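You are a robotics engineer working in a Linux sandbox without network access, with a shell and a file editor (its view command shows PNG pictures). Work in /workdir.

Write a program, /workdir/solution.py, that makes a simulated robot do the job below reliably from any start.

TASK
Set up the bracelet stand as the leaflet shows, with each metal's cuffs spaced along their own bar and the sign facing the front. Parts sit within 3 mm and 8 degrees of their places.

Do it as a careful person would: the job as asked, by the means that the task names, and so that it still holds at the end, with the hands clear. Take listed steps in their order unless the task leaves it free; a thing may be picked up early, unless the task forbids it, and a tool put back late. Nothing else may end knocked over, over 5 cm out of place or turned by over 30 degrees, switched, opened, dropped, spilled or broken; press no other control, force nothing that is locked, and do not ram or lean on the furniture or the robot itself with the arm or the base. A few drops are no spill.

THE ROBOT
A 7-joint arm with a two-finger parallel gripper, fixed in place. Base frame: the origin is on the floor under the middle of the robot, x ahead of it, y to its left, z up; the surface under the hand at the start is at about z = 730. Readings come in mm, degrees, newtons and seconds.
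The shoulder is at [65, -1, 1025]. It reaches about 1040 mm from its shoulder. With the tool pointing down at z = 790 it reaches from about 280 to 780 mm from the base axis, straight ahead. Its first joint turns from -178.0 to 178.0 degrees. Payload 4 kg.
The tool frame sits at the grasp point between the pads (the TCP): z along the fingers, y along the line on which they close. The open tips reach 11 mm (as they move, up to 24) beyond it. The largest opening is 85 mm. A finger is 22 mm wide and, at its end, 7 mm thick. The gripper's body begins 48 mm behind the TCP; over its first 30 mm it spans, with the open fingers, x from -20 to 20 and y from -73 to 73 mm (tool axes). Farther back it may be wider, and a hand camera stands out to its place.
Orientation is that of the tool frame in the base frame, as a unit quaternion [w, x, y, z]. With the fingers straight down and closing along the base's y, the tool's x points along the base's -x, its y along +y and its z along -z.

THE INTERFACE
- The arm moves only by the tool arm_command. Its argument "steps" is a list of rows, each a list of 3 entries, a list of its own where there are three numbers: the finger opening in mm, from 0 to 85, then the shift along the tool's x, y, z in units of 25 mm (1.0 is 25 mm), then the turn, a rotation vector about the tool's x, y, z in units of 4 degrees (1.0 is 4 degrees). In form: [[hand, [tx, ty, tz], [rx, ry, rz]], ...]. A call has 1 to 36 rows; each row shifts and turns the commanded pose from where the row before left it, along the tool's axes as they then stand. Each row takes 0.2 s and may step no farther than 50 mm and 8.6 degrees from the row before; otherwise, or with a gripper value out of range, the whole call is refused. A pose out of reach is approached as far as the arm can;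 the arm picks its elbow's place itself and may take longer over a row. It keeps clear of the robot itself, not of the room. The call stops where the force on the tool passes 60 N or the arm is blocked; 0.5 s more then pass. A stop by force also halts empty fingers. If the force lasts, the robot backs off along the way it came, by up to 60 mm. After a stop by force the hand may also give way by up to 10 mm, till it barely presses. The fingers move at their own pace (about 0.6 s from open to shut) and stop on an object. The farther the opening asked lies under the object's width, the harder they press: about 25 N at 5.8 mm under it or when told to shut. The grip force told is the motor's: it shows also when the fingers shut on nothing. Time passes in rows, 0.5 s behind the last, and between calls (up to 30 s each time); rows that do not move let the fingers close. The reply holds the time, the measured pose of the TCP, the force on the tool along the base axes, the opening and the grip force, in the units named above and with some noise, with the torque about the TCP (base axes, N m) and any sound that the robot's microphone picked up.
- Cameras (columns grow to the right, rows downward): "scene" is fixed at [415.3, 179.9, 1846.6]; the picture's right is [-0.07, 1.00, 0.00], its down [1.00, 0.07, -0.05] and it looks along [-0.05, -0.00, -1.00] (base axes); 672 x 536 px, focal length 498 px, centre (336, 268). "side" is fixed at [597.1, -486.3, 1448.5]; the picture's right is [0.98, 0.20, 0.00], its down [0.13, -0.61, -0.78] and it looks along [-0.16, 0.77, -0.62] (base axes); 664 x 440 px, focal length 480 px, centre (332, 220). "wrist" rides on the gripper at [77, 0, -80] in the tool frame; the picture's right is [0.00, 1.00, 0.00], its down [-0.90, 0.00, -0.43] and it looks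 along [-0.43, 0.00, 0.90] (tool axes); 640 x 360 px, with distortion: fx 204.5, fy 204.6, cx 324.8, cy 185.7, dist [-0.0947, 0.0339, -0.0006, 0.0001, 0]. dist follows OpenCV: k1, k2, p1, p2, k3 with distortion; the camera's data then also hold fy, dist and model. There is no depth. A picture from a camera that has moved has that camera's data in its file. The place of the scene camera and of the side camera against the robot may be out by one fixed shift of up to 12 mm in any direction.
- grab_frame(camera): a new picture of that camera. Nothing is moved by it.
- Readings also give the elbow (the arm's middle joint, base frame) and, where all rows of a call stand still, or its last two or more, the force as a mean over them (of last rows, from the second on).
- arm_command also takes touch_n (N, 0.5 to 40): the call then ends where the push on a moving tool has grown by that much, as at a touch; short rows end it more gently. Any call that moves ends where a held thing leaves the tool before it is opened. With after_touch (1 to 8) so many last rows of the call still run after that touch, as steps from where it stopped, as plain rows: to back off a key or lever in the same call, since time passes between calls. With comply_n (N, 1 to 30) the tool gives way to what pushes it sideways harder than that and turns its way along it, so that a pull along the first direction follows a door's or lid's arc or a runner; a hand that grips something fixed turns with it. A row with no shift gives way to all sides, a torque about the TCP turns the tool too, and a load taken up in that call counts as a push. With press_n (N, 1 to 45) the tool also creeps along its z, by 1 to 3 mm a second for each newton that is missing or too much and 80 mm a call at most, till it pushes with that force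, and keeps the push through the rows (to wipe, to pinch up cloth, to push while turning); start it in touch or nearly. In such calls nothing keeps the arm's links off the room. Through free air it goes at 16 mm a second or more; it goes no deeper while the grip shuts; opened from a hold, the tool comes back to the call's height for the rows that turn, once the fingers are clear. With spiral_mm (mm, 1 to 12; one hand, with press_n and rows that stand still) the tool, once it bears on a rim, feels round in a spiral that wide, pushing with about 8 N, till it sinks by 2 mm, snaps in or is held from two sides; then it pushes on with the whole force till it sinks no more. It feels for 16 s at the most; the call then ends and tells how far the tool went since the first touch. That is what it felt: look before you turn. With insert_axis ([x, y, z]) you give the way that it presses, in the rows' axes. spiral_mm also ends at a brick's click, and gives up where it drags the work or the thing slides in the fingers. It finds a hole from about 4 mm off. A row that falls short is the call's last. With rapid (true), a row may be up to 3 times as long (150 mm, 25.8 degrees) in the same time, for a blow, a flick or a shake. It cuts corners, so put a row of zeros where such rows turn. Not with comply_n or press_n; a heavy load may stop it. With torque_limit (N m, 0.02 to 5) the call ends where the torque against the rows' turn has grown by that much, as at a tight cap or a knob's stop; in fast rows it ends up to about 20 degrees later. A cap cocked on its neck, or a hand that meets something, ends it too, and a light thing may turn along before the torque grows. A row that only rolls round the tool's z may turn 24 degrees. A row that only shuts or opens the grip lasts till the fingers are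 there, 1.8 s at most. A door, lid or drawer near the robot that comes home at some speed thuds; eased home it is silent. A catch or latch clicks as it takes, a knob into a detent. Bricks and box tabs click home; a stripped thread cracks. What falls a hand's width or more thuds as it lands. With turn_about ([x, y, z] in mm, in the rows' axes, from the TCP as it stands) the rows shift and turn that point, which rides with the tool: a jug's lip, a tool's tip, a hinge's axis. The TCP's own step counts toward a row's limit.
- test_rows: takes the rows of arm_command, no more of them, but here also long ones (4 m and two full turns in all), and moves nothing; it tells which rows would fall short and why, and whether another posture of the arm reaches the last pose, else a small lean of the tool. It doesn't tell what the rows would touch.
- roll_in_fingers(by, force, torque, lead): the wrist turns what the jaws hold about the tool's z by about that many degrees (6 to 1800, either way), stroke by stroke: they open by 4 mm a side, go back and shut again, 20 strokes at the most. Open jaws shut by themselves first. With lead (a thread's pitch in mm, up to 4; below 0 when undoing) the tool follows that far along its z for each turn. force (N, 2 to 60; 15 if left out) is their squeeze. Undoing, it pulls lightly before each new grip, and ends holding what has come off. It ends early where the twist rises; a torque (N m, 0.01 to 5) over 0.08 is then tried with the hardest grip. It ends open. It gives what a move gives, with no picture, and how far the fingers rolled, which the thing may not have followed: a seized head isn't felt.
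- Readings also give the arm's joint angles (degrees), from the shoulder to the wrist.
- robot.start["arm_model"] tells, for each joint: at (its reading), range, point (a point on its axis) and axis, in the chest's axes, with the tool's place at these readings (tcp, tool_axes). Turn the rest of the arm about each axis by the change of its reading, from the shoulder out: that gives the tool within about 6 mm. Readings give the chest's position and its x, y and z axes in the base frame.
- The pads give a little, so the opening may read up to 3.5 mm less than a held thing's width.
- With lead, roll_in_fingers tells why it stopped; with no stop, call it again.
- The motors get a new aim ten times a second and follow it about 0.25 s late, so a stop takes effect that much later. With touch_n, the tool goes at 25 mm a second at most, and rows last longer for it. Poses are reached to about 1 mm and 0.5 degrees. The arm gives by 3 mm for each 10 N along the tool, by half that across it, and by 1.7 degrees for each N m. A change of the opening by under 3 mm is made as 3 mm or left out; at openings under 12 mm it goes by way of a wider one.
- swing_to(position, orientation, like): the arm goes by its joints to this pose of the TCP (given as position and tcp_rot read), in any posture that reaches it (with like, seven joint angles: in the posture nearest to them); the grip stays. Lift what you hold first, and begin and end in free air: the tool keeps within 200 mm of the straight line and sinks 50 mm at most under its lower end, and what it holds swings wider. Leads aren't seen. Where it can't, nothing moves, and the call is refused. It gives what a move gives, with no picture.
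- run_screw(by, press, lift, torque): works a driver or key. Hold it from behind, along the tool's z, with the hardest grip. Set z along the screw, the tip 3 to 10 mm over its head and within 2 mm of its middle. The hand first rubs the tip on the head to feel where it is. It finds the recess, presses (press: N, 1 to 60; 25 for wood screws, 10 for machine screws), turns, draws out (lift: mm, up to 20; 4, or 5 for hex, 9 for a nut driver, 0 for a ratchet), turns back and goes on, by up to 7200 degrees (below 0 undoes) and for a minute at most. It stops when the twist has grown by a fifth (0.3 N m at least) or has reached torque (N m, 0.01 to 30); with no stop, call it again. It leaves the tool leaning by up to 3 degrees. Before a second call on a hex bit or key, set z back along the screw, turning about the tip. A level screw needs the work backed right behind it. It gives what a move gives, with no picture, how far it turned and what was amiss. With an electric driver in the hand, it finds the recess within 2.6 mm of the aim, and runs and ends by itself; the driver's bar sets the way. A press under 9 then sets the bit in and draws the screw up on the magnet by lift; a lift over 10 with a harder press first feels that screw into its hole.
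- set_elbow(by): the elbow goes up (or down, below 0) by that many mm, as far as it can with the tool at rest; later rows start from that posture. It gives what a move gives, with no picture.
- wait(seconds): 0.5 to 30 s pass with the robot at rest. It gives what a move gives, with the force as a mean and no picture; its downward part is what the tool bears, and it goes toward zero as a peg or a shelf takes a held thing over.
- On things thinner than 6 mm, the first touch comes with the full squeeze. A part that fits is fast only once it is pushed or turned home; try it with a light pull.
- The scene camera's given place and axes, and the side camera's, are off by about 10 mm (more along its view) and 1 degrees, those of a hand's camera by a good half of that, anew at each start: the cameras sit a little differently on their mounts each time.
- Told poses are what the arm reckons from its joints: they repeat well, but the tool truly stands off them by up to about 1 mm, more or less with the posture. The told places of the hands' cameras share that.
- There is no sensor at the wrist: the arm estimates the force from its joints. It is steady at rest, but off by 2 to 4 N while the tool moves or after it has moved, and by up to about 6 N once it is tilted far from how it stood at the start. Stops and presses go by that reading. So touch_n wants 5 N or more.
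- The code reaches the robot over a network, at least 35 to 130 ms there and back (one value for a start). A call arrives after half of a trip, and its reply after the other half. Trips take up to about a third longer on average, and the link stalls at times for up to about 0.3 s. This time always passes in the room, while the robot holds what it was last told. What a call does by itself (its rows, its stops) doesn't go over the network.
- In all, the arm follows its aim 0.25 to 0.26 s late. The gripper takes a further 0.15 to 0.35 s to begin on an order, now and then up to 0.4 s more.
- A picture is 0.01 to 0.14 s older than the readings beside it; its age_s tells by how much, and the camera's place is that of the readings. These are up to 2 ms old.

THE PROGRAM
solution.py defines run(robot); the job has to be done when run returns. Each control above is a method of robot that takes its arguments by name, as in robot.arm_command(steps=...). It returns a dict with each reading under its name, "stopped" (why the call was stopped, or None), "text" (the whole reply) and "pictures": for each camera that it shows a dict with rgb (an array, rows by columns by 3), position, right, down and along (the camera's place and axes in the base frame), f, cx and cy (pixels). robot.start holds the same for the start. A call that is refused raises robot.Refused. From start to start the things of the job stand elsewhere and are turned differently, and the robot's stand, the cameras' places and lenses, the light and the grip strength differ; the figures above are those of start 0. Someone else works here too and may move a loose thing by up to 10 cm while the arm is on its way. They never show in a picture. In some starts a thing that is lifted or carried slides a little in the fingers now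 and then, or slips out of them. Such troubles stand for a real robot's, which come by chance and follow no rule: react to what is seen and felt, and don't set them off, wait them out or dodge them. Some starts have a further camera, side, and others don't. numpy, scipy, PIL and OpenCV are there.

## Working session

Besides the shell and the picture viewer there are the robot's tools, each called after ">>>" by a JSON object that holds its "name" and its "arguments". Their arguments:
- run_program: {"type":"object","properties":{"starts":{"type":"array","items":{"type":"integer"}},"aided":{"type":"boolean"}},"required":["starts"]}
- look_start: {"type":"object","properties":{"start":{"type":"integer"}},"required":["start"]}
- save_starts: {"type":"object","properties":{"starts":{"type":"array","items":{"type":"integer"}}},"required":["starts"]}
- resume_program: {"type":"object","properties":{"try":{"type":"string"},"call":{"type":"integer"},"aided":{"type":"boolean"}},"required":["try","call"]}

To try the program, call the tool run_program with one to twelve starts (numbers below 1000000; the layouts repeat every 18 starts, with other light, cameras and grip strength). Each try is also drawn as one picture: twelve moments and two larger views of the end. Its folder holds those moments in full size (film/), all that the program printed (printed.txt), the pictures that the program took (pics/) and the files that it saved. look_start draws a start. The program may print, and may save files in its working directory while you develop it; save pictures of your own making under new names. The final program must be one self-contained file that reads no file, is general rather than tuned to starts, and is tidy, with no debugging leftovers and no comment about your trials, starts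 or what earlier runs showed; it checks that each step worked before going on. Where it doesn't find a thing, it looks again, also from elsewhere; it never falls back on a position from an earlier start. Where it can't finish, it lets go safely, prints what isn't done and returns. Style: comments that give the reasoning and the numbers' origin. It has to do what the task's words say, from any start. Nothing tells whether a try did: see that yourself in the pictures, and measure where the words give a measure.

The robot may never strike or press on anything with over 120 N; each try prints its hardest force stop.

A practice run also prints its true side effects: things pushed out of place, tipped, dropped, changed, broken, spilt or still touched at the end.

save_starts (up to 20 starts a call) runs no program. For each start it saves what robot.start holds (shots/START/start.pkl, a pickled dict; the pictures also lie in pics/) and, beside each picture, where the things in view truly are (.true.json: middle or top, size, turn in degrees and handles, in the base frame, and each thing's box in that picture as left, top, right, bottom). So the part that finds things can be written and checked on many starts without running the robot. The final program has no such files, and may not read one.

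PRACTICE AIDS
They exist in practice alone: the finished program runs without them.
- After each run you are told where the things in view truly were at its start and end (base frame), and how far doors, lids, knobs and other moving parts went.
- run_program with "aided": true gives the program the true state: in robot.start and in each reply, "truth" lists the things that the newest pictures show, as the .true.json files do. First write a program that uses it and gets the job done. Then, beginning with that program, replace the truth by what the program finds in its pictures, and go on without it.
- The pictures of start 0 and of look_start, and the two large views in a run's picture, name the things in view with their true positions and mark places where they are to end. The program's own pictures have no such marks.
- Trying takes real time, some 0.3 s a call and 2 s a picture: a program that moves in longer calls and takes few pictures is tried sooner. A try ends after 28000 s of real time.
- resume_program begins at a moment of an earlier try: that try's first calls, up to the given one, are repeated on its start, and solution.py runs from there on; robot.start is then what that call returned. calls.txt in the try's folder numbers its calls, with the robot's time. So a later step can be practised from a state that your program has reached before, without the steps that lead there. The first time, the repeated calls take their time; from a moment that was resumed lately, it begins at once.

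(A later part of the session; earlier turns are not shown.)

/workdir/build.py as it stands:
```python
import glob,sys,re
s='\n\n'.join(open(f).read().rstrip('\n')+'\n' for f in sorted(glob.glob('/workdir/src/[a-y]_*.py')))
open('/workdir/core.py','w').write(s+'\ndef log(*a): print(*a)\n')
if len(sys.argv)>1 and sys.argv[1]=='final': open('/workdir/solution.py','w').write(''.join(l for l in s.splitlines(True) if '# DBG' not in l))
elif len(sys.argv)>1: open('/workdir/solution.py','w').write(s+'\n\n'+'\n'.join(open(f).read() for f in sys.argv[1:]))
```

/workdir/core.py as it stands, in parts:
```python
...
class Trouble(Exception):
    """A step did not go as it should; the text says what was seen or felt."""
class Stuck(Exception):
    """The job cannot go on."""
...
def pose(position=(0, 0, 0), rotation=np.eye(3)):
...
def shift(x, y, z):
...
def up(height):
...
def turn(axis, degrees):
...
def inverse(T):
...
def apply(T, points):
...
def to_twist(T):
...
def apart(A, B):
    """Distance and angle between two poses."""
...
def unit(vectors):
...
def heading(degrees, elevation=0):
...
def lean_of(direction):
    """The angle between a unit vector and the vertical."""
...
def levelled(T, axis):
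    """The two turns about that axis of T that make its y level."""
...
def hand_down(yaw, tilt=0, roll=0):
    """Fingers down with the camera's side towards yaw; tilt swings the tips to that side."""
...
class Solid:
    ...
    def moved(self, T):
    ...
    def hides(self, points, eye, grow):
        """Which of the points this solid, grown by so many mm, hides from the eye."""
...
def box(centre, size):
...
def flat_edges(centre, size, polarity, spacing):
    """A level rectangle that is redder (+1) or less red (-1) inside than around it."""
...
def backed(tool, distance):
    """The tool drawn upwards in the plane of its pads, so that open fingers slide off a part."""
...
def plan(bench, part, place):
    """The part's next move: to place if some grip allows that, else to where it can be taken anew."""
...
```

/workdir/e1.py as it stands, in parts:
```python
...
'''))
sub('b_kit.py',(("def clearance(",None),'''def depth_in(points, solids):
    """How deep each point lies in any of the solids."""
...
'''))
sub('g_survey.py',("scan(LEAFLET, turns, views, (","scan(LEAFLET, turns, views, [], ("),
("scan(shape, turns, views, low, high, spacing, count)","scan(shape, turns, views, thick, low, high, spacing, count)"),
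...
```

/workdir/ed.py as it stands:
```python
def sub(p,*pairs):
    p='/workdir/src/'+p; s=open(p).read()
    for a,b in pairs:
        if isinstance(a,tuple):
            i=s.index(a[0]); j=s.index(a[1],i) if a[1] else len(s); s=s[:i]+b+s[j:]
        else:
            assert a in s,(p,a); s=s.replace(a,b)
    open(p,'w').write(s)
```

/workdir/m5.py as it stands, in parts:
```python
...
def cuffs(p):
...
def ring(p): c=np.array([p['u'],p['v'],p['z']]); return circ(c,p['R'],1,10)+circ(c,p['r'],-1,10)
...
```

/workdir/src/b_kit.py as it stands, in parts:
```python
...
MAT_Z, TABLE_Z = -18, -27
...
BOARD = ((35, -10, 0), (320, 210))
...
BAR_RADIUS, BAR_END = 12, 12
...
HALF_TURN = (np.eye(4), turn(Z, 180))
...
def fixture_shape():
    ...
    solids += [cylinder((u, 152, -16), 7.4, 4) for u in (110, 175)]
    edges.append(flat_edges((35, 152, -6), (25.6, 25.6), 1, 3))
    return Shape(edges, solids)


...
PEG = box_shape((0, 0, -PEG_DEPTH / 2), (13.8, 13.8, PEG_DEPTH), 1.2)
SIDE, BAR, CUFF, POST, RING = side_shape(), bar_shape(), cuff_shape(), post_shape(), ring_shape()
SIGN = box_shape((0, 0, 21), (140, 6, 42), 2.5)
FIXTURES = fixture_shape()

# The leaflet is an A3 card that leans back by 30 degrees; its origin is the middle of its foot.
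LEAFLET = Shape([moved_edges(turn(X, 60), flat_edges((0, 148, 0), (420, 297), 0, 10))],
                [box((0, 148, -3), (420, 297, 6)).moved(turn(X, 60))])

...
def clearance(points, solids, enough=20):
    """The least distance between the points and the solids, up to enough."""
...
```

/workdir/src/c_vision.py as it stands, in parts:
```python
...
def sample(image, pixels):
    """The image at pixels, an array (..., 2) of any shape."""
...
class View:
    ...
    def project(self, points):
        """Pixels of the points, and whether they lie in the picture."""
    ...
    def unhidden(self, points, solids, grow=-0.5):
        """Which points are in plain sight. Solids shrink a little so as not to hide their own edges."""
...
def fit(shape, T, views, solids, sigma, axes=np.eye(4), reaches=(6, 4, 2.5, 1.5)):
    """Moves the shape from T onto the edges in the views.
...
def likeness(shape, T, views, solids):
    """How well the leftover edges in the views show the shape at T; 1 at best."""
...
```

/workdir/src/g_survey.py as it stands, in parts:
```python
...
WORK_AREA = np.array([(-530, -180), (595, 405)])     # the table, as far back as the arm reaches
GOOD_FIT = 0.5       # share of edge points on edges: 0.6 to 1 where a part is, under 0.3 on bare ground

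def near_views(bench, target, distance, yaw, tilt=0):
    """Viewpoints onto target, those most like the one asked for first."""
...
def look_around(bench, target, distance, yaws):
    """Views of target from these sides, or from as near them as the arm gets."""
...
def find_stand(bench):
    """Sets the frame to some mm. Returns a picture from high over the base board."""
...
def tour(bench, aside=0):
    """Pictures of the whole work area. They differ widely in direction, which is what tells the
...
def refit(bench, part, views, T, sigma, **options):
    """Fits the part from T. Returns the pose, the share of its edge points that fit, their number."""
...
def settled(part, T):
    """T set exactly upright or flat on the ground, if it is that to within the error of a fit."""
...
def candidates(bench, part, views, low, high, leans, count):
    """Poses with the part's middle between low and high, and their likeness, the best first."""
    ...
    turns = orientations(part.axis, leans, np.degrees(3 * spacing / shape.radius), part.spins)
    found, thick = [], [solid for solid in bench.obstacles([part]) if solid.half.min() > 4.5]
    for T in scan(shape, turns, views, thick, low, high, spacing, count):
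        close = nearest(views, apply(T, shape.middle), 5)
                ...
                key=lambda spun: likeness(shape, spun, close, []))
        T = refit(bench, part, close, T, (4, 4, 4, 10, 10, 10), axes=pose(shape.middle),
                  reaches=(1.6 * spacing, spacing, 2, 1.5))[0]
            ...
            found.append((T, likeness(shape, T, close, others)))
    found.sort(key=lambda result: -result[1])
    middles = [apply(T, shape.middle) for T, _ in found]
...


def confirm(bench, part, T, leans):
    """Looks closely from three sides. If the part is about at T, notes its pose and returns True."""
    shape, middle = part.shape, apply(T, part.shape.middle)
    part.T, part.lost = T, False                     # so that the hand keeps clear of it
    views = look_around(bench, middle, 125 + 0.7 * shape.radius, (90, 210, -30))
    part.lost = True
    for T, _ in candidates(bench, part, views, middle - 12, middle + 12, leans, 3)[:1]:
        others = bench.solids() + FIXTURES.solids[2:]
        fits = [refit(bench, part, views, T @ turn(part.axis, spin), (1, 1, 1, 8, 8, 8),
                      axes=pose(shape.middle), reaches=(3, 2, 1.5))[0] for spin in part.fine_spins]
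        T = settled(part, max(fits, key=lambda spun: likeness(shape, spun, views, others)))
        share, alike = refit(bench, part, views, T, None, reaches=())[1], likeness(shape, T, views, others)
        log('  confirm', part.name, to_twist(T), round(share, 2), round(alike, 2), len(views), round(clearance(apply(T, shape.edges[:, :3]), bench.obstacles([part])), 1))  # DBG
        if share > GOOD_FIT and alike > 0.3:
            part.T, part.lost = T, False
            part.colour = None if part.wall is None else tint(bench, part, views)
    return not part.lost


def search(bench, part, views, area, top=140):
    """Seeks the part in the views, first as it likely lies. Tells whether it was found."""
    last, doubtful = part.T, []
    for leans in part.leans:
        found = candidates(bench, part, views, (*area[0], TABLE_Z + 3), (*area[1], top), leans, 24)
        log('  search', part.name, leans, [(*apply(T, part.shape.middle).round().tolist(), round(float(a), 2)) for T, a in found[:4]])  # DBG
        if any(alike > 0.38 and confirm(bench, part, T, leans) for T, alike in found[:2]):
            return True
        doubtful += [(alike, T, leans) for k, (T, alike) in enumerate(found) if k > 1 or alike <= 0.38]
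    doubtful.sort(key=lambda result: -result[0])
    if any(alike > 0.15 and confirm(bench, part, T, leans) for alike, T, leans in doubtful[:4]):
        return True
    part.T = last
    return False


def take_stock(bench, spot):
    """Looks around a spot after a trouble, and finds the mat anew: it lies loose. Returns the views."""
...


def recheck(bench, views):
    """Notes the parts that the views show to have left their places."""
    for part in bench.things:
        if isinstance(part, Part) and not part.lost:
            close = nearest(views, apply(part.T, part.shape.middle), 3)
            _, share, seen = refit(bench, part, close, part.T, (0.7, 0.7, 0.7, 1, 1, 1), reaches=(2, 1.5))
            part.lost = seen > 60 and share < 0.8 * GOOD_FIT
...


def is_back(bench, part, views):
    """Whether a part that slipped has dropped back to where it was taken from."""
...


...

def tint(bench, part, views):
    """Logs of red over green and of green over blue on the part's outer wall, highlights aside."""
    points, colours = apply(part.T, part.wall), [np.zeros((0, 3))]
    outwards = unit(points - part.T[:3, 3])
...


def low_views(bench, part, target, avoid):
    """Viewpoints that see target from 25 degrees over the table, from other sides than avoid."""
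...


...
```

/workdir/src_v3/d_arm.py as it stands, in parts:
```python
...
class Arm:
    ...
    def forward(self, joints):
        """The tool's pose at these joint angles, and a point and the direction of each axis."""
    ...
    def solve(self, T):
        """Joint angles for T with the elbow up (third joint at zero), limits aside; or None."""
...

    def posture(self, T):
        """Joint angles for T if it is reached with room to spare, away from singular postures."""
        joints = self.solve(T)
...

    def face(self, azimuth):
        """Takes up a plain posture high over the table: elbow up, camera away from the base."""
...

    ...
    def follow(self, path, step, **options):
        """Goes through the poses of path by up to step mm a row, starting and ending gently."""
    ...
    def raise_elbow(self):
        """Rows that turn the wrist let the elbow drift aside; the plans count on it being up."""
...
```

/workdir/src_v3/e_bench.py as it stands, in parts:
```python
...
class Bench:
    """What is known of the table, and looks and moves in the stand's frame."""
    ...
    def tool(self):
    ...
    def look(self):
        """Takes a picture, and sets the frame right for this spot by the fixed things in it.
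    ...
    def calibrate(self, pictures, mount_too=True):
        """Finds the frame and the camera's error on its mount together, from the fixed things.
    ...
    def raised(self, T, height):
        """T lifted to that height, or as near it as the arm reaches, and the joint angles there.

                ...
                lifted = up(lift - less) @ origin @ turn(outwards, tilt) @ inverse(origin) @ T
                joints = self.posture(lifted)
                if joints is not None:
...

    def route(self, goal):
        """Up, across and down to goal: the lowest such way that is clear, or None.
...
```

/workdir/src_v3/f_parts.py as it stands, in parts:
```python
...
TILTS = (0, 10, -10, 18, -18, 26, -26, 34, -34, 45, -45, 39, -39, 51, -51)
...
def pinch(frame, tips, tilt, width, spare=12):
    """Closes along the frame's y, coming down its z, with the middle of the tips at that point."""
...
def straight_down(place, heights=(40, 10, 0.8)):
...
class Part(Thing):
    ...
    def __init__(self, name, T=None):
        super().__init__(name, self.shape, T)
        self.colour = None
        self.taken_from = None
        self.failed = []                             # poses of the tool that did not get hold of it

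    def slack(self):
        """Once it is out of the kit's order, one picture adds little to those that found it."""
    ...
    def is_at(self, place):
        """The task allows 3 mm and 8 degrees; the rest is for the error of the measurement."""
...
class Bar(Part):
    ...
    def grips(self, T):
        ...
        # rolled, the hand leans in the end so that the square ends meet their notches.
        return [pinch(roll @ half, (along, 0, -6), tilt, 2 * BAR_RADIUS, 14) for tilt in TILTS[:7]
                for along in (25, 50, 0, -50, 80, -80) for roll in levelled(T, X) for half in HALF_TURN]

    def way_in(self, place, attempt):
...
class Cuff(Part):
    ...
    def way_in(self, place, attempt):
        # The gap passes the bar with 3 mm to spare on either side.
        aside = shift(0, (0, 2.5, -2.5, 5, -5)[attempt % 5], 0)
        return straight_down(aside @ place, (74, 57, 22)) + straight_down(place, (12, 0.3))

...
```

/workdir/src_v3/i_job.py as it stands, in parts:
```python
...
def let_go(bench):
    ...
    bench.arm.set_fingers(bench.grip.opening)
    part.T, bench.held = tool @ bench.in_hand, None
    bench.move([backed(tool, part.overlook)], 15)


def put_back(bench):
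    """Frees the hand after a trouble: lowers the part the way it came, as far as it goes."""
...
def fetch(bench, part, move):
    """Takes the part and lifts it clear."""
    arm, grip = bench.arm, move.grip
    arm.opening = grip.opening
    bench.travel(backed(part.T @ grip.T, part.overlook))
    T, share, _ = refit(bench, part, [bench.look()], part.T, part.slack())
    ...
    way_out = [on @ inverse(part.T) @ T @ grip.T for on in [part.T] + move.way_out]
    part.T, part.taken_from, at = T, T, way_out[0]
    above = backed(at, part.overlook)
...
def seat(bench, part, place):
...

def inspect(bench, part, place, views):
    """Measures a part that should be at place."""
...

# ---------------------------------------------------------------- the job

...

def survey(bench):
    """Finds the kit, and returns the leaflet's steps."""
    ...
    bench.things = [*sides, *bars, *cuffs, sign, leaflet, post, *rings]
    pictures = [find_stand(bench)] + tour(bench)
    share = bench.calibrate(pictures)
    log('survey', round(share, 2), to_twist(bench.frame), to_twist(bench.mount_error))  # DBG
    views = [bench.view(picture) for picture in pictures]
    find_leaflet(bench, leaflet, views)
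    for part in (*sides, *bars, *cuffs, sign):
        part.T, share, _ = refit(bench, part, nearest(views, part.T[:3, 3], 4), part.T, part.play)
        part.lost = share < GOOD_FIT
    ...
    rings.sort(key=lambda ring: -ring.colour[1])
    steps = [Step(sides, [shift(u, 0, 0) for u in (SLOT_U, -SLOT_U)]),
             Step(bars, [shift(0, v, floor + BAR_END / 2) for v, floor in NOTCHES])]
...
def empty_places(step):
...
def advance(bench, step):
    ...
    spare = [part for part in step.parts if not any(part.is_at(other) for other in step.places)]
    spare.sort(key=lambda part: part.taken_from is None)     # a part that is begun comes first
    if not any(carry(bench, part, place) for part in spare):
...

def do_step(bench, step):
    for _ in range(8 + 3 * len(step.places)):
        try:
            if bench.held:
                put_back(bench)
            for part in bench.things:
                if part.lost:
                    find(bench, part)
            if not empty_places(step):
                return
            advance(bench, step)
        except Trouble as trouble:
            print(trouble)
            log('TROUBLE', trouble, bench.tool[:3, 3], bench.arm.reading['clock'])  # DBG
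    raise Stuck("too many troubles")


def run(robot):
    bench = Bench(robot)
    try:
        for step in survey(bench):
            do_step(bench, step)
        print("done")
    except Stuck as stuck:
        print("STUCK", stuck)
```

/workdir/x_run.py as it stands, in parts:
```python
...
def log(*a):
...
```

View /workdir/v/pic.png

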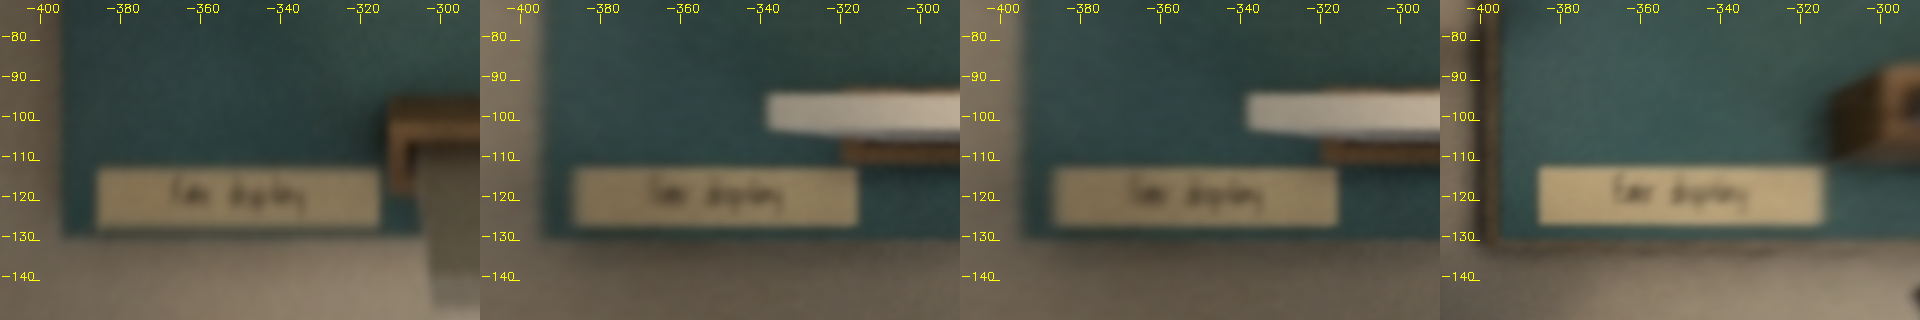

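```bash
cd /workdir && cat > e2.py <<'E'
from ed import sub
sub('b_kit.py',
('''    edges.append(flat_edges((35, 152, -6)''','''    solids.append(box((-350, -119.5, MAT_Z - 0.5), (70, 15, 1)))     # the mat's label
    edges.append(flat_edges((35, 152, -6)'''),
('''[box((0, 148, -3), (420, 297, 6)).moved(turn(X, 60))])''','''[box((0, 148, -3), (420, 297, 6)).moved(turn(X, 60)), box((0, 95, 15), (420, 150, 30))])'''),
("is an A3 card that leans back by 30 degrees; its origin is the middle of its foot.","is an A3 card that leans back by 30 degrees on a prop; its origin is mid its foot."))
sub('d_arm.py',
(("    def posture(self, T):","    def face("),'''    def posture(self, T, spare=1):
        """Joint angles for T, if it is reached with that share of the usual room to the limits."""
        joints = self.solve(T)
        if joints is None:
            return None
        low, high = (self.limits + spare * np.outer([10, 10, 0, 0, 60, 6, 15], (1, -1))).T
        low[3], low[5] = 22, 4 + 6 * spare           # elbow and wrist stay bent
        return joints if np.all((low <= joints) & (joints <= high)) else None

'''))
sub('e_bench.py',
('''    def posture(self, T):
        return self.arm.posture(self.frame @ T)''','''    def posture(self, T, spare=1):
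        return self.arm.posture(self.frame @ T, spare)'''),
("joints = self.posture(lifted)","joints = self.posture(lifted, spare=0.3)"),
(("    def route(self, goal):",None),'''    def route(self, goal, opening):
        """Up, across and down to goal: the lowest such way that is clear, or None.

        The way across is even in the joint angles, so the wrist never turns the wrong way round.
        Empty fingers change to the opening on it, so they need room both before and after that.
        """
        obstacles = self.obstacles([self.held])
        openings, load = ([self.arm.width], [self.load]) if self.held else ([self.arm.width, opening], [])

        def room_at(poses):
            return min(self.room(poses, width, obstacles, load) for width in openings)

        best = (5, None)                             # less room than 5 mm is no way at all
        for height in range(int(min(self.tool[2, 3], goal[2, 3])), 420, 15):
            (a, joints_a), (b, joints_b) = self.raised(self.tool, height), self.raised(goal, height)
            if joints_a is None or joints_b is None:
                break
            count = 2 + int(np.dot(apart(a, b), (1, 3)) / 20)
            across = [inverse(self.frame) @ self.arm.forward(joints)[0]
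                      for joints in np.linspace(joints_a, joints_b, count)[1:-1]]
            room = room_at([a, b])
            if room > best[0]:
                room = min(room, room_at([a, *across]))
            if room > best[0]:
                best = (room, [a, *across, b, goal])
            if room >= 15:                           # covers the corners that the arm cuts
                break
        return best[1]

    def travel(self, goal, opening=0):
        """Takes the hand to goal, with a halt over the start and over the goal."""
        route = self.route(goal, opening)
        if route is None:
            raise Trouble("there is no clear way for the hand")
        lifted, *across, _ = route
        step = 30 if self.held else 45
        if apart(lifted, self.tool)[0] > 3:
            self.move([lifted], step)
        self.arm.opening = float(opening)
        self.move(across, step)
        if apart(goal, self.tool)[0] > 3:
            self.move([goal], step)
        self.arm.raise_elbow()

    def visit(self, viewpoints):
        """Travels to the first of the viewpoints that it can get to; tells if there was one."""
        obstacles = self.obstacles()
        clear = (T for T in viewpoints if self.posture(T) is not None
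                 and self.room([up(height) @ T for height in (0, 40, 80)], 85, obstacles) > 15)
        for T in itertools.islice(clear, 6):
            try:
                self.travel(T, 85)
                return True
            except Trouble:
                log('  visit fails', T[:3, 3], self.arm.reading['stopped'])  # DBG
                if self.arm.reading["stopped"]:      # it met something that is not known: keep away
                    self.arm.follow([up(40) @ self.arm.tool], 12)
                    break
        return False
'''))
sub('f_parts.py',
('''        return [pinch(roll @ half, (along, 0, -6), tilt, 2 * BAR_RADIUS, 14) for tilt in TILTS[:7]
                for along in (25, 50, 0, -50, 80, -80) for roll in levelled(T, X) for half in HALF_TURN]
''','''        frames = [roll @ half for roll in levelled(T, X) for half in HALF_TURN]
        grips = [pinch(frame, (along, 0, -6), tilt, 2 * BAR_RADIUS, 14) for tilt in TILTS[:7]
                 for along in (25, 50, 0, -50, 80, -80) for frame in frames]
        # Close beside another bar, only its square ends leave room for the fingers.
        return grips + [pinch(frame, (along, 0, -6), 0, BAR_END, 7) for along in (107, -107) for frame in frames]
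'''),
('''        # The gap passes the bar with 3 mm to spare on either side.
        aside = shift(0, (0, 2.5, -2.5, 5, -5)[attempt % 5], 0)
        return straight_down(aside @ place, (74, 57, 22)) + straight_down(place, (12, 0.3))''',
'''        # The gap passes the bar with 3 mm to spare on either side. Let go, the cuff settles by
        # half a mm to the front, where it was held.
        aside = shift(0, (0, 2.5, -2.5, 5, -5)[attempt % 5], 0)
        return straight_down(aside @ place, (74, 57, 22)) + straight_down(shift(0, 0.5, 0) @ place, (12, 0.3))'''),
('''        self.colour = None
''','''        self.metal = self.colour = None              # its tint as first seen, and as last seen
'''))
sub('g_survey.py',
(("        T = refit(bench, part, close, T, (4, 4, 4, 10","    found.sort("),'''        fitted = refit(bench, part, close, T, (4, 4, 4, 10, 10, 10), axes=pose(shape.middle),
                       reaches=(1.6 * spacing, spacing, 2, 1.5))[0]
        # It has to touch something and reach into nothing, to within the error of such a fit.
        found += [(T, likeness(shape, T, close, others)) for T in (T, fitted)
                  if -8 < clearance(apply(T, shape.edges[:, :3]), obstacles) < 6]
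'''),
("    found, thick = [], [solid for solid in bench.obstacles([part]) if solid.half.min() > 4.5]\n",
 "    found, obstacles = [], bench.obstacles([part])\n    thick = [solid for solid in obstacles if solid.half.min() > 4.5]\n"),
(("def confirm(","def search("),'''def confirm(bench, part, T, leans):
    """Looks closely from three sides. If the part is about at T, notes its pose and returns True."""
    shape, middle, last = part.shape, apply(T, part.shape.middle), part.T
    part.T, part.lost = T, False                     # so that the hand keeps clear of it
    views = look_around(bench, middle, 125 + 0.7 * shape.radius, (90, 210, -30))
    part.T, part.lost = last, True
    for T, _ in candidates(bench, part, views, middle - 12, middle + 12, leans, 3)[:1]:
        others = bench.solids() + FIXTURES.solids[2:]
        fits = [refit(bench, part, views, T @ turn(part.axis, spin), (1, 1, 1, 8, 8, 8),
                      axes=pose(shape.middle), reaches=(3, 2, 1.5))[0] for spin in part.fine_spins]
        T = settled(part, max(fits, key=lambda spun: likeness(shape, spun, views, others)))
        share, alike = refit(bench, part, views, T, None, reaches=())[1], likeness(shape, T, views, others)
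        log('  confirm', part.name, to_twist(T), round(share, 2), round(alike, 2), len(views), round(clearance(apply(T, shape.edges[:, :3]), bench.obstacles([part])), 1))  # DBG
        if share > GOOD_FIT and alike > 0.24:        # likeness: over 0.3 if it is there, else under 0.2
            if last is not None:
                T = min((T @ twin for twin in shape.twins), key=lambda twin: apart(twin, last)[1])
            part.T, part.lost = T, False
            part.colour = tint(bench, part, views)
    return not part.lost


'''),
(("def search(","def take_stock("),'''def search(bench, part, views, area, top=140):
    """Seeks the part in the views, first as it likely lies. Tells whether it was found."""
    doubtful = []
    for leans in part.leans:
        found = candidates(bench, part, views, (*area[0], TABLE_Z + 3), (*area[1], top), leans, 24)
        log('  search', part.name, leans, [(*apply(T, part.shape.middle).round().tolist(), round(float(a), 2)) for T, a in found[:4]])  # DBG
        likely = [T for T, alike in found[:2] if alike > 0.26]
        if any(confirm(bench, part, T, leans) for T in likely):
            return True
        doubtful += [(alike, T, leans) for T, alike in found[len(likely):] if alike > 0.15]
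    doubtful.sort(key=lambda result: -result[0])
    return any(confirm(bench, part, T, leans) for _, T, leans in doubtful[:3])


'''),
(("def is_back(","def tint("),'''def still_at(bench, part, T, views):
    """Whether the lost part is at T after all; notes its pose if so."""
    T, share, seen = refit(bench, part, views, T, part.play)
    log('  still at', part.name, T[:3, 3], round(share, 2), seen)  # DBG
    return share > GOOD_FIT and seen > 60 and confirm(bench, part, T, [lean_of(T[:3, :3] @ part.axis)])


def find(bench, part):
    """Finds a lost part: where it last stood, around where it was lost, then all over the table."""
    if part.T is not None:
        spot = apply(part.T, part.shape.middle)
        views = take_stock(bench, spot)
        reach = 150 + part.shape.radius / 2
        found = still_at(bench, part, part.stood_at, views) or search(
            bench, part, views, np.clip([spot[:2] - reach, spot[:2] + reach], *WORK_AREA))
        recheck(bench, views)
        if found:
            return
    for aside in (40, -40):
        if search(bench, part, [bench.view(picture) for picture in tour(bench, aside)], WORK_AREA, 80):
            return
    raise Stuck(f"the {part.name} is nowhere to be seen")


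def find_all(bench):
    """Finds all lost parts. Where those have the same shape, their metals tell which is which."""
    found = []
    for _ in range(12):
        lost = [part for part in bench.things if part.lost]
        if not lost:
            break
        find(bench, lost[0])
        found.append(lost[0])
    else:
        raise Stuck("the parts do not stay where they are seen")
    for a, b in itertools.permutations(found, 2):
        if a.shape is b.shape and not any(tints is None for tints in (a.metal, b.metal, a.colour, b.colour)):
            if (a.metal - b.metal) @ (a.colour - b.colour) < 0:
                a.T, a.colour, b.T, b.colour = b.T, b.colour, a.T, a.colour


'''),
('''    points, colours = apply(part.T, part.wall)''','''    if part.wall is None:
        return None
    points, colours = apply(part.T, part.wall)'''),
(("def low_views(",None),'''def low_look(bench, part, target, others):
    """A list of the view onto target from 25 degrees over the table, from another side than the
    other views; empty if the hand gets to no such place."""
    solids = bench.solids([part]) + FIXTURES.solids[2:]

    def viewpoints():
        for distance, tilt, yaw in itertools.product((130, 160, 200, 250), (-35, -25, -15), range(0, 360, 15)):
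            eye, T = target + distance * heading(yaw, 25), hand_down(yaw, tilt)
            if all(unit(eye - target) @ unit(view.eye - target) < 0.85 for view in others) and not any(
                    solid.hides(target[None], eye, 10)[0] for solid in solids):
                yield pose(eye - (T @ bench.mount)[:3, 3]) @ T

    return [bench.look()] if bench.visit(viewpoints()) else []


def turn_of_peg(bench, post):
    """Fits the square peg of the standing post, which shows under the flange only from low down."""
    views = []
    for _ in range(3):
        views += low_look(bench, post, post.T[:3, 3] - 7 * Z, views)
    T, share, _ = refit(bench, post, views, post.T, post.play)
    if views and share < GOOD_FIT:
        post.lost = True
        raise Trouble("the post is not where it was")
    others = bench.solids([post]) + FIXTURES.solids + [s.moved(T) for s in POST.solids[1:]]
    fits = [fit(PEG, T @ turn(Z, yaw), views, others, (0.2, 0.2, 0.2, 0.1, 0.1, 6), reaches=(2.5, 1.5, 1.5))
            for yaw in range(0, 90, 10)]
    log('  peg', len(views), round(share, 2), [(round(float(to_twist(f[0])[5] % 90)), round(f[1] * f[2])) for f in fits])  # DBG
    post.T = pose(T[:3, 3], max(fits, key=lambda result: result[1] * result[2])[0][:3, :3])


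def lettering(bench, sign, T, views):
    """How much the brightness varies from letter to letter, on the two halves of the front that the
    sign would have at T; None if no view shows that face."""
    x, z = np.meshgrid(np.arange(-50, 50.0), np.r_[10:18, 25:33])
    points = apply(T, np.dstack([x, np.full_like(x, -3), z]))
    best, variation = 0.25, None
    for view in views:
        shown = view.unhidden(points.reshape(-1, 3), bench.solids([sign]) + FIXTURES.solids)
        facing = shown.mean() * unit(view.eye - points[8, 50]) @ -T[:3, 1]
        if facing > best:
            patch = np.log(sample(view.image, view.project(points)[0]).sum(axis=2) + 10)
            detail = np.abs(cv2.blur(patch, (3, 3)) - cv2.blur(patch, (15, 3))) * shown.reshape(x.shape)
            best, variation = facing, [np.median(half) for half in np.split(detail, 2)]
    log('  lettering', round(best, 2), variation and np.round(variation, 4).tolist())  # DBG
    return variation


def read_sign(bench, sign):
    """Turns the sign's pose so that its lettering is at the front and in the upper half."""
    middle, back = pose(SIGN.middle), np.degrees(np.arctan2(sign.T[1, 1], sign.T[0, 1]))
    views = look_around(bench, apply(sign.T, SIGN.middle), 150, (back, back + 180))
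    T, share, _ = refit(bench, sign, views, sign.T, sign.slack())
    if views and share < GOOD_FIT:
        sign.lost = True
        raise Trouble("the sign is not where it was")
    flipped = T @ turn(Z, 180)
    front, rear = (lettering(bench, sign, side, views) for side in (T, flipped))
    if (rear and max(rear) > LETTERS) or (front and max(front) < LETTERS and not rear):
        T, front = flipped, rear
    if front and front[0] > max(LETTERS, front[1]):
        T = T @ middle @ turn(Y, 180) @ inverse(middle)
    sign.T = T
'''),
("GOOD_FIT = 0.5 ","LETTERS = 0.012\nGOOD_FIT = 0.5 "))
sub('f_parts.py',("        self.taken_from = None\n","        self.stood_at = T                            # its last pose out of the hand\n        self.begun = False\n"))
sub('i_job.py',
('''    part.T, bench.held = tool @ bench.in_hand, None
''','''    part.T, bench.held = tool @ bench.in_hand, None
    part.stood_at = part.T
'''),
('''    arm.opening = grip.opening
    bench.travel(backed(part.T @ grip.T, part.overlook))''','''    part.stood_at = part.T
    bench.travel(backed(part.T @ grip.T, part.overlook), grip.opening)'''),
("part.T, part.taken_from, at = T, T, way_out[0]","part.T, part.begun, at = T, True, way_out[0]"),
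(("def inspect(","# ---------------------------------------------------------------- the job"),'''def inspect(bench, part, place):
    """Measures a part that has been set at place; from low down too, if it seems not to be there."""
    views = [bench.look()]
    for more in (True, True, False):
        T, share, seen = refit(bench, part, views, place, part.seated_play)
        log('  inspect', part.name, to_twist(inverse(place) @ T), round(share, 2), seen, bench.arm.reading['clock'])  # DBG
        part.T = part.stood_at = T
        if more and (share < GOOD_FIT or not part.is_at(place) or isinstance(part, (Ring, Post))):
            views += low_look(bench, part, apply(place, part.shape.middle), views[1:])
        else:
            break
    part.lost = share < GOOD_FIT


def carry(bench, part, place):
    """Makes the part's next move towards place. Tells whether there is one."""
    if isinstance(part, Post) and lean_of(part.T[:3, 2]) < 15:
        turn_of_peg(bench, part)
    if isinstance(part, Sign):
        read_sign(bench, part)
    move = plan(bench, part, place)
    if move:
        log('plan', part.name, round(move.room, 1), move.grip.width, len(move.way_out), to_twist(move.place))  # DBG
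        fetch(bench, part, move)
        seat(bench, part, move.place)
        inspect(bench, part, move.place)
    return bool(move)


'''),
('''    pictures = [find_stand(bench)] + tour(bench)
    share = bench.calibrate(pictures)
''','''    pictures = [find_stand(bench)] + tour(bench)
    share = bench.calibrate(pictures)
    if share < 0.7:                                  # over 0.9 is usual
        pictures += tour(bench, 40)
        if bench.calibrate(pictures) < 0.7:
            raise Stuck("the kit does not look as it should")
'''),
(("    for part in bench.things:\n        if part.lost:\n            find(bench, part)\n    # Copper","    steps = [Step(sides"),'''    find_all(bench)
    for part in (*cuffs, *rings):
        note_metal(bench, part, views)
    log('metals', [c.metal.round(2).tolist() for c in sorted(cuffs, key=lambda c: -c.metal[0]) + rings])  # DBG
    # Copper is the reddest of the metals and aluminium the least; brass is yellower than silver.
    cuffs.sort(key=lambda cuff: -cuff.metal[0])
    rings.sort(key=lambda ring: -ring.metal[1])
'''),
("def survey(bench):",'''def note_metal(bench, part, views):
    part.metal = tint(bench, part, views) if part.colour is None else part.colour
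    if part.metal is None:
        part.metal = tint(bench, part, low_look(bench, part, part.T[:3, 3], []))
    if part.metal is None:
        raise Stuck(f"the metal of a {part.name} is not to be made out")


def survey(bench):'''),
("spare.sort(key=lambda part: part.taken_from is None)     # a part that is begun comes first","spare.sort(key=lambda part: not part.begun)"),
(("def do_step(",None),'''def do_step(bench, step):
    """Fills the step's places; after any trouble it frees the hand, looks again and goes on."""
    for _ in range(8 + 3 * len(step.places)):
        try:
            if bench.held:
                put_back(bench)
            find_all(bench)
            if not empty_places(step):
                return
            advance(bench, step)
        except Trouble as trouble:
            print(f"Trouble: {trouble}.")
            log('TROUBLE', trouble, bench.tool[:3, 3], bench.arm.reading['clock'])  # DBG
    raise Stuck("the troubles do not end")


def review(bench):
    """Looks over the finished stand for parts that have left their places since."""
    recheck(bench, look_around(bench, (30, 0, 60), 230, (10, 90, 170)))


def leave(bench):
    """Sets down what the hand still holds, and takes the hand up and clear."""
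    for _ in range(2):
        try:
            if bench.held:
                put_back(bench)
        except Trouble:
            bench.way_out = [bench.tool, pose((*bench.tool[:2, 3], TABLE_Z + 25), bench.tool[:3, :3])][::-1]
    if bench.frame is not None and not bench.held:
        bench.visit(near_views(bench, BOARD[0], 430, 90))


def run(robot):
    bench, steps = Bench(robot), []
    try:
        steps = survey(bench)
        for step in steps:
            do_step(bench, step)
        review(bench)
        for step in steps:
            do_step(bench, step)
    except (Stuck, robot.Refused) as reason:
        print(f"Stopped: {reason}.")
    leave(bench)
    missing = [step.parts[0].name for step in steps for _ in empty_places(step)] if steps else ["all parts"]
    print("Not in place: " + ", ".join(missing) + "." if missing else "The stand is set up.")
'''))
E
python3 e2.py && python3 build.py dbg.py x_run.py && (OMP_NUM_THREADS=1 python3 t12.py 0 1 5 6 8  > v/a.txt 2>&1 & OMP_NUM_THREADS=1 python3 t12.py 9 11 12 13 17 > v/b.txt 2>&1; wait); cat v/a.txt v/b.txt
```

```text
0 *0.43 [-133,281,-7]0.11 (6s) | *0.54 *0.26 [77,-115,16]0.19 (6s)
1 *0.39 [234,-86,-10]0.16 (6s) | *0.38 *0.36 [225,-78,13]0.28 (5s)
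5 *0.52 [191,140,-14]0.16 (6s) | *0.61 *0.29 [-15,172,-22]0.21 (6s)
6 *0.58 [95,242,-12]0.13 (6s) | *0.58 *0.44 [212,245,-22]0.21 (6s)
8 *0.51 [-27,127,-16]0.15 (5s) | *0.57 [2,282,-19]0.20 *0.18 (5s)
9 *0.39 [-80,283,-11]0.16 (5s) | *0.41 *0.39 [-131,-48,-12]0.24 (6s)
11 *0.27 [-57,169,-15]0.12 (6s) | *0.55 *0.45 [25,255,-6]0.22 (6s)
12 *0.45 [566,231,-11]0.11 (5s) | *0.38 [362,195,-23]0.21 [315,257,-19]0.21 (5s)
13 *0.46 [30,292,-12]0.16 (6s) | *0.58 *0.37 [-45,288,-14]0.31 (5s)
17 *0.49 [90,274,-9]0.16 (5s) | *0.54 [88,272,-16]0.34 *0.32 (5s)
```

```bash
cd /workdir && python3 - <<'E'
from ed import sub
sub('b_kit.py',("box((0, 95, 15), (420, 150, 30))])","box((0, 95, 15), (420, 150, 30)),\n                 box((0, 2, 2), (420, 12, 4))])"))
E
python3 build.py dbg.py x_run.py; cat > lg.py <<'E'
import sys,re,glob
# short digest of a run's logs
pat=sys.argv[2] if len(sys.argv)>2 else 'TROUBLE|stock|still at|visit fails|confirm|search|seat [1-9]|recheck|kit '
for f in sorted(glob.glob(f'/workdir/runs/{sys.argv[1]}*/log.txt')):
    print('==',f.split('/')[-2])
    for l in open(f):
        if re.search(pat,l): print(re.sub(r'(\d)\.0\b',r'\1',re.sub(r' +',' ',l.rstrip().replace('np.float64','')))[:170])
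E
```

```text
(no output)
```

>>> {"name": "run_program", "arguments": {"starts": [44,48,45,35]}}

```text
start 44: the program ran to its end; ended at 1203 s after 616 calls; force stops 0; side effects: none; picture: runs/016_start44/film.png
truly, at the start (base frame, mm): stepped side middle [252.0, 513.0, 811.0], turned -45.0 degrees; stepped side middle [286.0, 479.0, 811.0], turned -45.0 degrees; velvet bar middle [316.0, 435.0, 751.0], turned 45.0 degrees; velvet bar middle [355.0, 396.0, 751.0], turned 45.0 degrees; velvet bar middle [394.0, 357.0, 751.0], turned 45.0 degrees; copper cuff middle [728.0, -19.0, 776.0], turned -45.0 degrees; copper cuff middle [623.0, -56.0, 776.0], turned -45.0 degrees; copper cuff middle [832.0, 18.0, 776.0], turned -45.0 degrees; brass cuff middle [691.0, -124.0, 776.0], turned -45.0 degrees; brass cuff middle [694.0, 15.0, 776.0], turned -45.0 degrees; brass cuff middle [798.0, 52.0, 776.0], turned -45.0 degrees; aluminium cuff middle [764.0, 86.0, 776.0], turned -45.0 degrees; aluminium cuff middle [762.0, -53.0, 776.0], turned -45.0 degrees; aluminium cuff middle [657.0, -90.0, 776.0], turned -45.0 degrees; shop sign middle [230.0, 292.0, 760.0], turned -45.0 degrees; ring post middle [631.0, 3.0, 776.0], turned 48.0 degrees
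truly, at the end (base frame, mm): stepped side middle [399.0, 268.0, 816.0], turned -45.0 degrees; stepped side middle [540.0, 125.0, 816.0], turned -45.0 degrees; velvet bar middle [513.0, 241.0, 878.0], turned -45.0 degrees; velvet bar middle [469.0, 197.0, 848.0], turned -45.0 degrees; velvet bar middle [425.0, 153.0, 818.0], turned -45.0 degrees; copper cuff middle [426.0, 153.0, 805.0], turned -44.0 degrees; copper cuff middle [387.0, 191.0, 805.0], turned -45.0 degrees; copper cuff middle [464.0, 114.0, 805.0], turned -43.0 degrees; brass cuff middle [431.0, 235.0, 835.0], turned -45.0 degrees; brass cuff middle [469.0, 196.0, 835.0], turned -45.0 degrees; brass cuff middle [508.0, 156.0, 835.0], turned -45.0 degrees; aluminium cuff middle [551.0, 201.0, 865.0], turned 135.0 degrees; aluminium cuff middle [512.0, 241.0, 865.0], turned -45.0 degrees; aluminium cuff middle [474.0, 278.0, 865.0], turned -45.0 degrees; shop sign middle [230.0, 292.0, 760.0], turned -45.0 degrees; ring post middle [555.0, 55.0, 782.0], turned 45.0 degrees
Stopped: the brass ring is nowhere to be seen.
Not in place: brass ring, silver ring, sign.

start 48: the program ran to its end; ended at 644 s after 209 calls; force stops 0; side effects: none; picture: runs/016_start48/film.png
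truly, at the start (base frame, mm): stepped side middle [441.0, 284.0, 811.0], turned -90.0 degrees; stepped side middle [441.0, 236.0, 811.0], turned -90.0 degrees; velvet bar middle [431.0, 184.0, 751.0], turned 0.0 degrees; velvet bar middle [431.0, 129.0, 751.0], turned 0.0 degrees; velvet bar middle [431.0, 74.0, 751.0], turned 0.0 degrees; copper cuff middle [401.0, -428.0, 776.0], turned -90.0 degrees; copper cuff middle [301.0, -380.0, 776.0], turned -90.0 degrees; copper cuff middle [501.0, -476.0, 776.0], turned -90.0 degrees; brass cuff middle [301.0, -476.0, 776.0], turned -90.0 degrees; brass cuff middle [401.0, -380.0, 776.0], turned -90.0 degrees; brass cuff middle [501.0, -428.0, 776.0], turned -90.0 degrees; aluminium cuff middle [501.0, -380.0, 776.0], turned -90.0 degrees; aluminium cuff middle [401.0, -476.0, 776.0], turned -90.0 degrees; aluminium cuff middle [301.0, -428.0, 776.0], turned -90.0 degrees; shop sign middle [269.0, 144.0, 760.0], turned -90.0 degrees; ring post middle [546.0, -40.0, 776.0], turned -157.0 degrees
truly, at the end (base frame, mm): stepped side middle [441.0, 284.0, 811.0], turned -90.0 degrees; stepped side middle [440.0, 227.0, 811.0], turned -90.0 degrees; velvet bar middle [431.0, 184.0, 751.0], turned 0.0 degrees; velvet bar middle [431.0, 129.0, 751.0], turned 0.0 degrees; velvet bar middle [431.0, 74.0, 751.0], turned 0.0 degrees; copper cuff middle [401.0, -428.0, 776.0], turned -90.0 degrees; copper cuff middle [301.0, -380.0, 776.0], turned -90.0 degrees; copper cuff middle [501.0, -476.0, 776.0], turned -90.0 degrees; brass cuff middle [301.0, -476.0, 776.0], turned -90.0 degrees; brass cuff middle [401.0, -380.0, 776.0], turned -90.0 degrees; brass cuff middle [501.0, -428.0, 776.0], turned -90.0 degrees; aluminium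 cuff middle [501.0, -380.0, 776.0], turned -90.0 degrees; aluminium cuff middle [401.0, -476.0, 776.0], turned -90.0 degrees; aluminium cuff middle [301.0, -428.0, 776.0], turned -90.0 degrees; shop sign middle [269.0, 144.0, 760.0], turned -90.0 degrees; ring post middle [546.0, -40.0, 776.0], turned -157.0 degrees
Trouble: the side slipped out of the fingers.
Stopped: the side is nowhere to be seen.
Not in place: side, side, bar, bar, bar, aluminium cuff, aluminium cuff, aluminium cuff, brass cuff, brass cuff, brass cuff, copper cuff, copper cuff, copper cuff, post, brass ring, silver ring, sign.

start 45: the program ran to its end; ended at 958 s after 471 calls; force stops 0; side effects: none; picture: runs/016_start45/film.png
truly, at the start (base frame, mm): stepped side middle [217.0, 619.0, 811.0], turned -45.0 degrees; stepped side middle [251.0, 585.0, 811.0], turned -45.0 degrees; velvet bar middle [281.0, 541.0, 751.0], turned 45.0 degrees; velvet bar middle [320.0, 502.0, 751.0], turned 45.0 degrees; velvet bar middle [359.0, 463.0, 751.0], turned 45.0 degrees; copper cuff middle [692.0, 87.0, 776.0], turned -45.0 degrees; copper cuff middle [588.0, 50.0, 776.0], turned -45.0 degrees; copper cuff middle [797.0, 124.0, 776.0], turned -45.0 degrees; brass cuff middle [655.0, -18.0, 776.0], turned -45.0 degrees; brass cuff middle [658.0, 121.0, 776.0], turned -45.0 degrees; brass cuff middle [763.0, 158.0, 776.0], turned -45.0 degrees; aluminium cuff middle [729.0, 192.0, 776.0], turned -45.0 degrees; aluminium cuff middle [726.0, 53.0, 776.0], turned -45.0 degrees; aluminium cuff middle [622.0, 16.0, 776.0], turned -45.0 degrees; shop sign middle [194.0, 398.0, 760.0], turned -45.0 degrees; ring post middle [510.0, 560.0, 767.0], turned 20.0 degrees
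truly, at the end (base frame, mm): stepped side middle [363.0, 373.0, 816.0], turned -45.0 degrees; stepped side middle [505.0, 231.0, 816.0], turned -45.0 degrees; velvet bar middle [477.0, 347.0, 878.0], turned -45.0 degrees; velvet bar middle [434.0, 302.0, 848.0], turned -45.0 degrees; velvet bar middle [390.0, 259.0, 818.0], turned -45.0 degrees; copper cuff middle [392.0, 259.0, 805.0], turned -44.0 degrees; copper cuff middle [352.0, 298.0, 805.0], turned -45.0 degrees; copper cuff middle [429.0, 219.0, 805.0], turned -44.0 degrees; brass cuff middle [394.0, 339.0, 835.0], turned -45.0 degrees; brass cuff middle [435.0, 303.0, 835.0], turned -44.0 degrees; brass cuff middle [471.0, 262.0, 835.0], turned -44.0 degrees; aluminium cuff middle [515.0, 306.0, 865.0], turned -44.0 degrees; aluminium cuff middle [478.0, 345.0, 865.0], turned -45.0 degrees; aluminium cuff middle [439.0, 384.0, 865.0], turned -45.0 degrees; shop sign middle [194.0, 398.0, 760.0], turned -45.0 degrees; ring post middle [539.0, 531.0, 741.0], turned 21.0 degrees
Trouble: the bar slipped out of the fingers.
Stopped: there is no room to grip the post.
Not in place: post, brass ring, silver ring, sign.

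start 35: the program ran to its end; ended at 708 s after 398 calls; force stops 0; side effects: none; picture: runs/016_start35/film.png
truly, at the start (base frame, mm): stepped side middle [491.0, 284.0, 811.0], turned -90.0 degrees; stepped side middle [491.0, 236.0, 811.0], turned -90.0 degrees; velvet bar middle [481.0, 184.0, 751.0], turned 0.0 degrees; velvet bar middle [481.0, 129.0, 751.0], turned 0.0 degrees; velvet bar middle [481.0, 74.0, 751.0], turned 0.0 degrees; copper cuff middle [451.0, -428.0, 776.0], turned -90.0 degrees; copper cuff middle [351.0, -380.0, 776.0], turned -90.0 degrees; copper cuff middle [551.0, -476.0, 776.0], turned -90.0 degrees; brass cuff middle [351.0, -476.0, 776.0], turned -90.0 degrees; brass cuff middle [451.0, -380.0, 776.0], turned -90.0 degrees; brass cuff middle [551.0, -428.0, 776.0], turned -90.0 degrees; aluminium cuff middle [551.0, -380.0, 776.0], turned -90.0 degrees; aluminium cuff middle [451.0, -476.0, 776.0], turned -90.0 degrees; aluminium cuff middle [351.0, -428.0, 776.0], turned -90.0 degrees; shop sign middle [319.0, 144.0, 760.0], turned -90.0 degrees; ring post middle [563.0, -249.0, 776.0], turned -131.0 degrees
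truly, at the end (base frame, mm): stepped side middle [421.0, 7.0, 816.0], turned -90.0 degrees; stepped side middle [421.0, -193.0, 816.0], turned -90.0 degrees; velvet bar middle [483.0, -93.0, 878.0], turned -90.0 degrees; velvet bar middle [421.0, -92.0, 848.0], turned -90.0 degrees; velvet bar middle [359.0, -92.0, 818.0], turned -90.0 degrees; copper cuff middle [358.0, -95.0, 805.0], turned -90.0 degrees; copper cuff middle [358.0, -39.0, 805.0], turned -90.0 degrees; copper cuff middle [358.0, -148.0, 805.0], turned -90.0 degrees; brass cuff middle [419.0, -37.0, 835.0], turned -89.0 degrees; brass cuff middle [420.0, -93.0, 835.0], turned -90.0 degrees; brass cuff middle [420.0, -149.0, 835.0], turned -90.0 degrees; aluminium cuff middle [481.0, -148.0, 865.0], turned -90.0 degrees; aluminium cuff middle [482.0, -93.0, 865.0], turned -90.0 degrees; aluminium cuff middle [483.0, -38.0, 865.0], turned -89.0 degrees; shop sign middle [317.0, -94.0, 765.0], turned -90.0 degrees; ring post middle [381.0, -253.0, 782.0], turned -90.0 degrees
The stand is set up.
```

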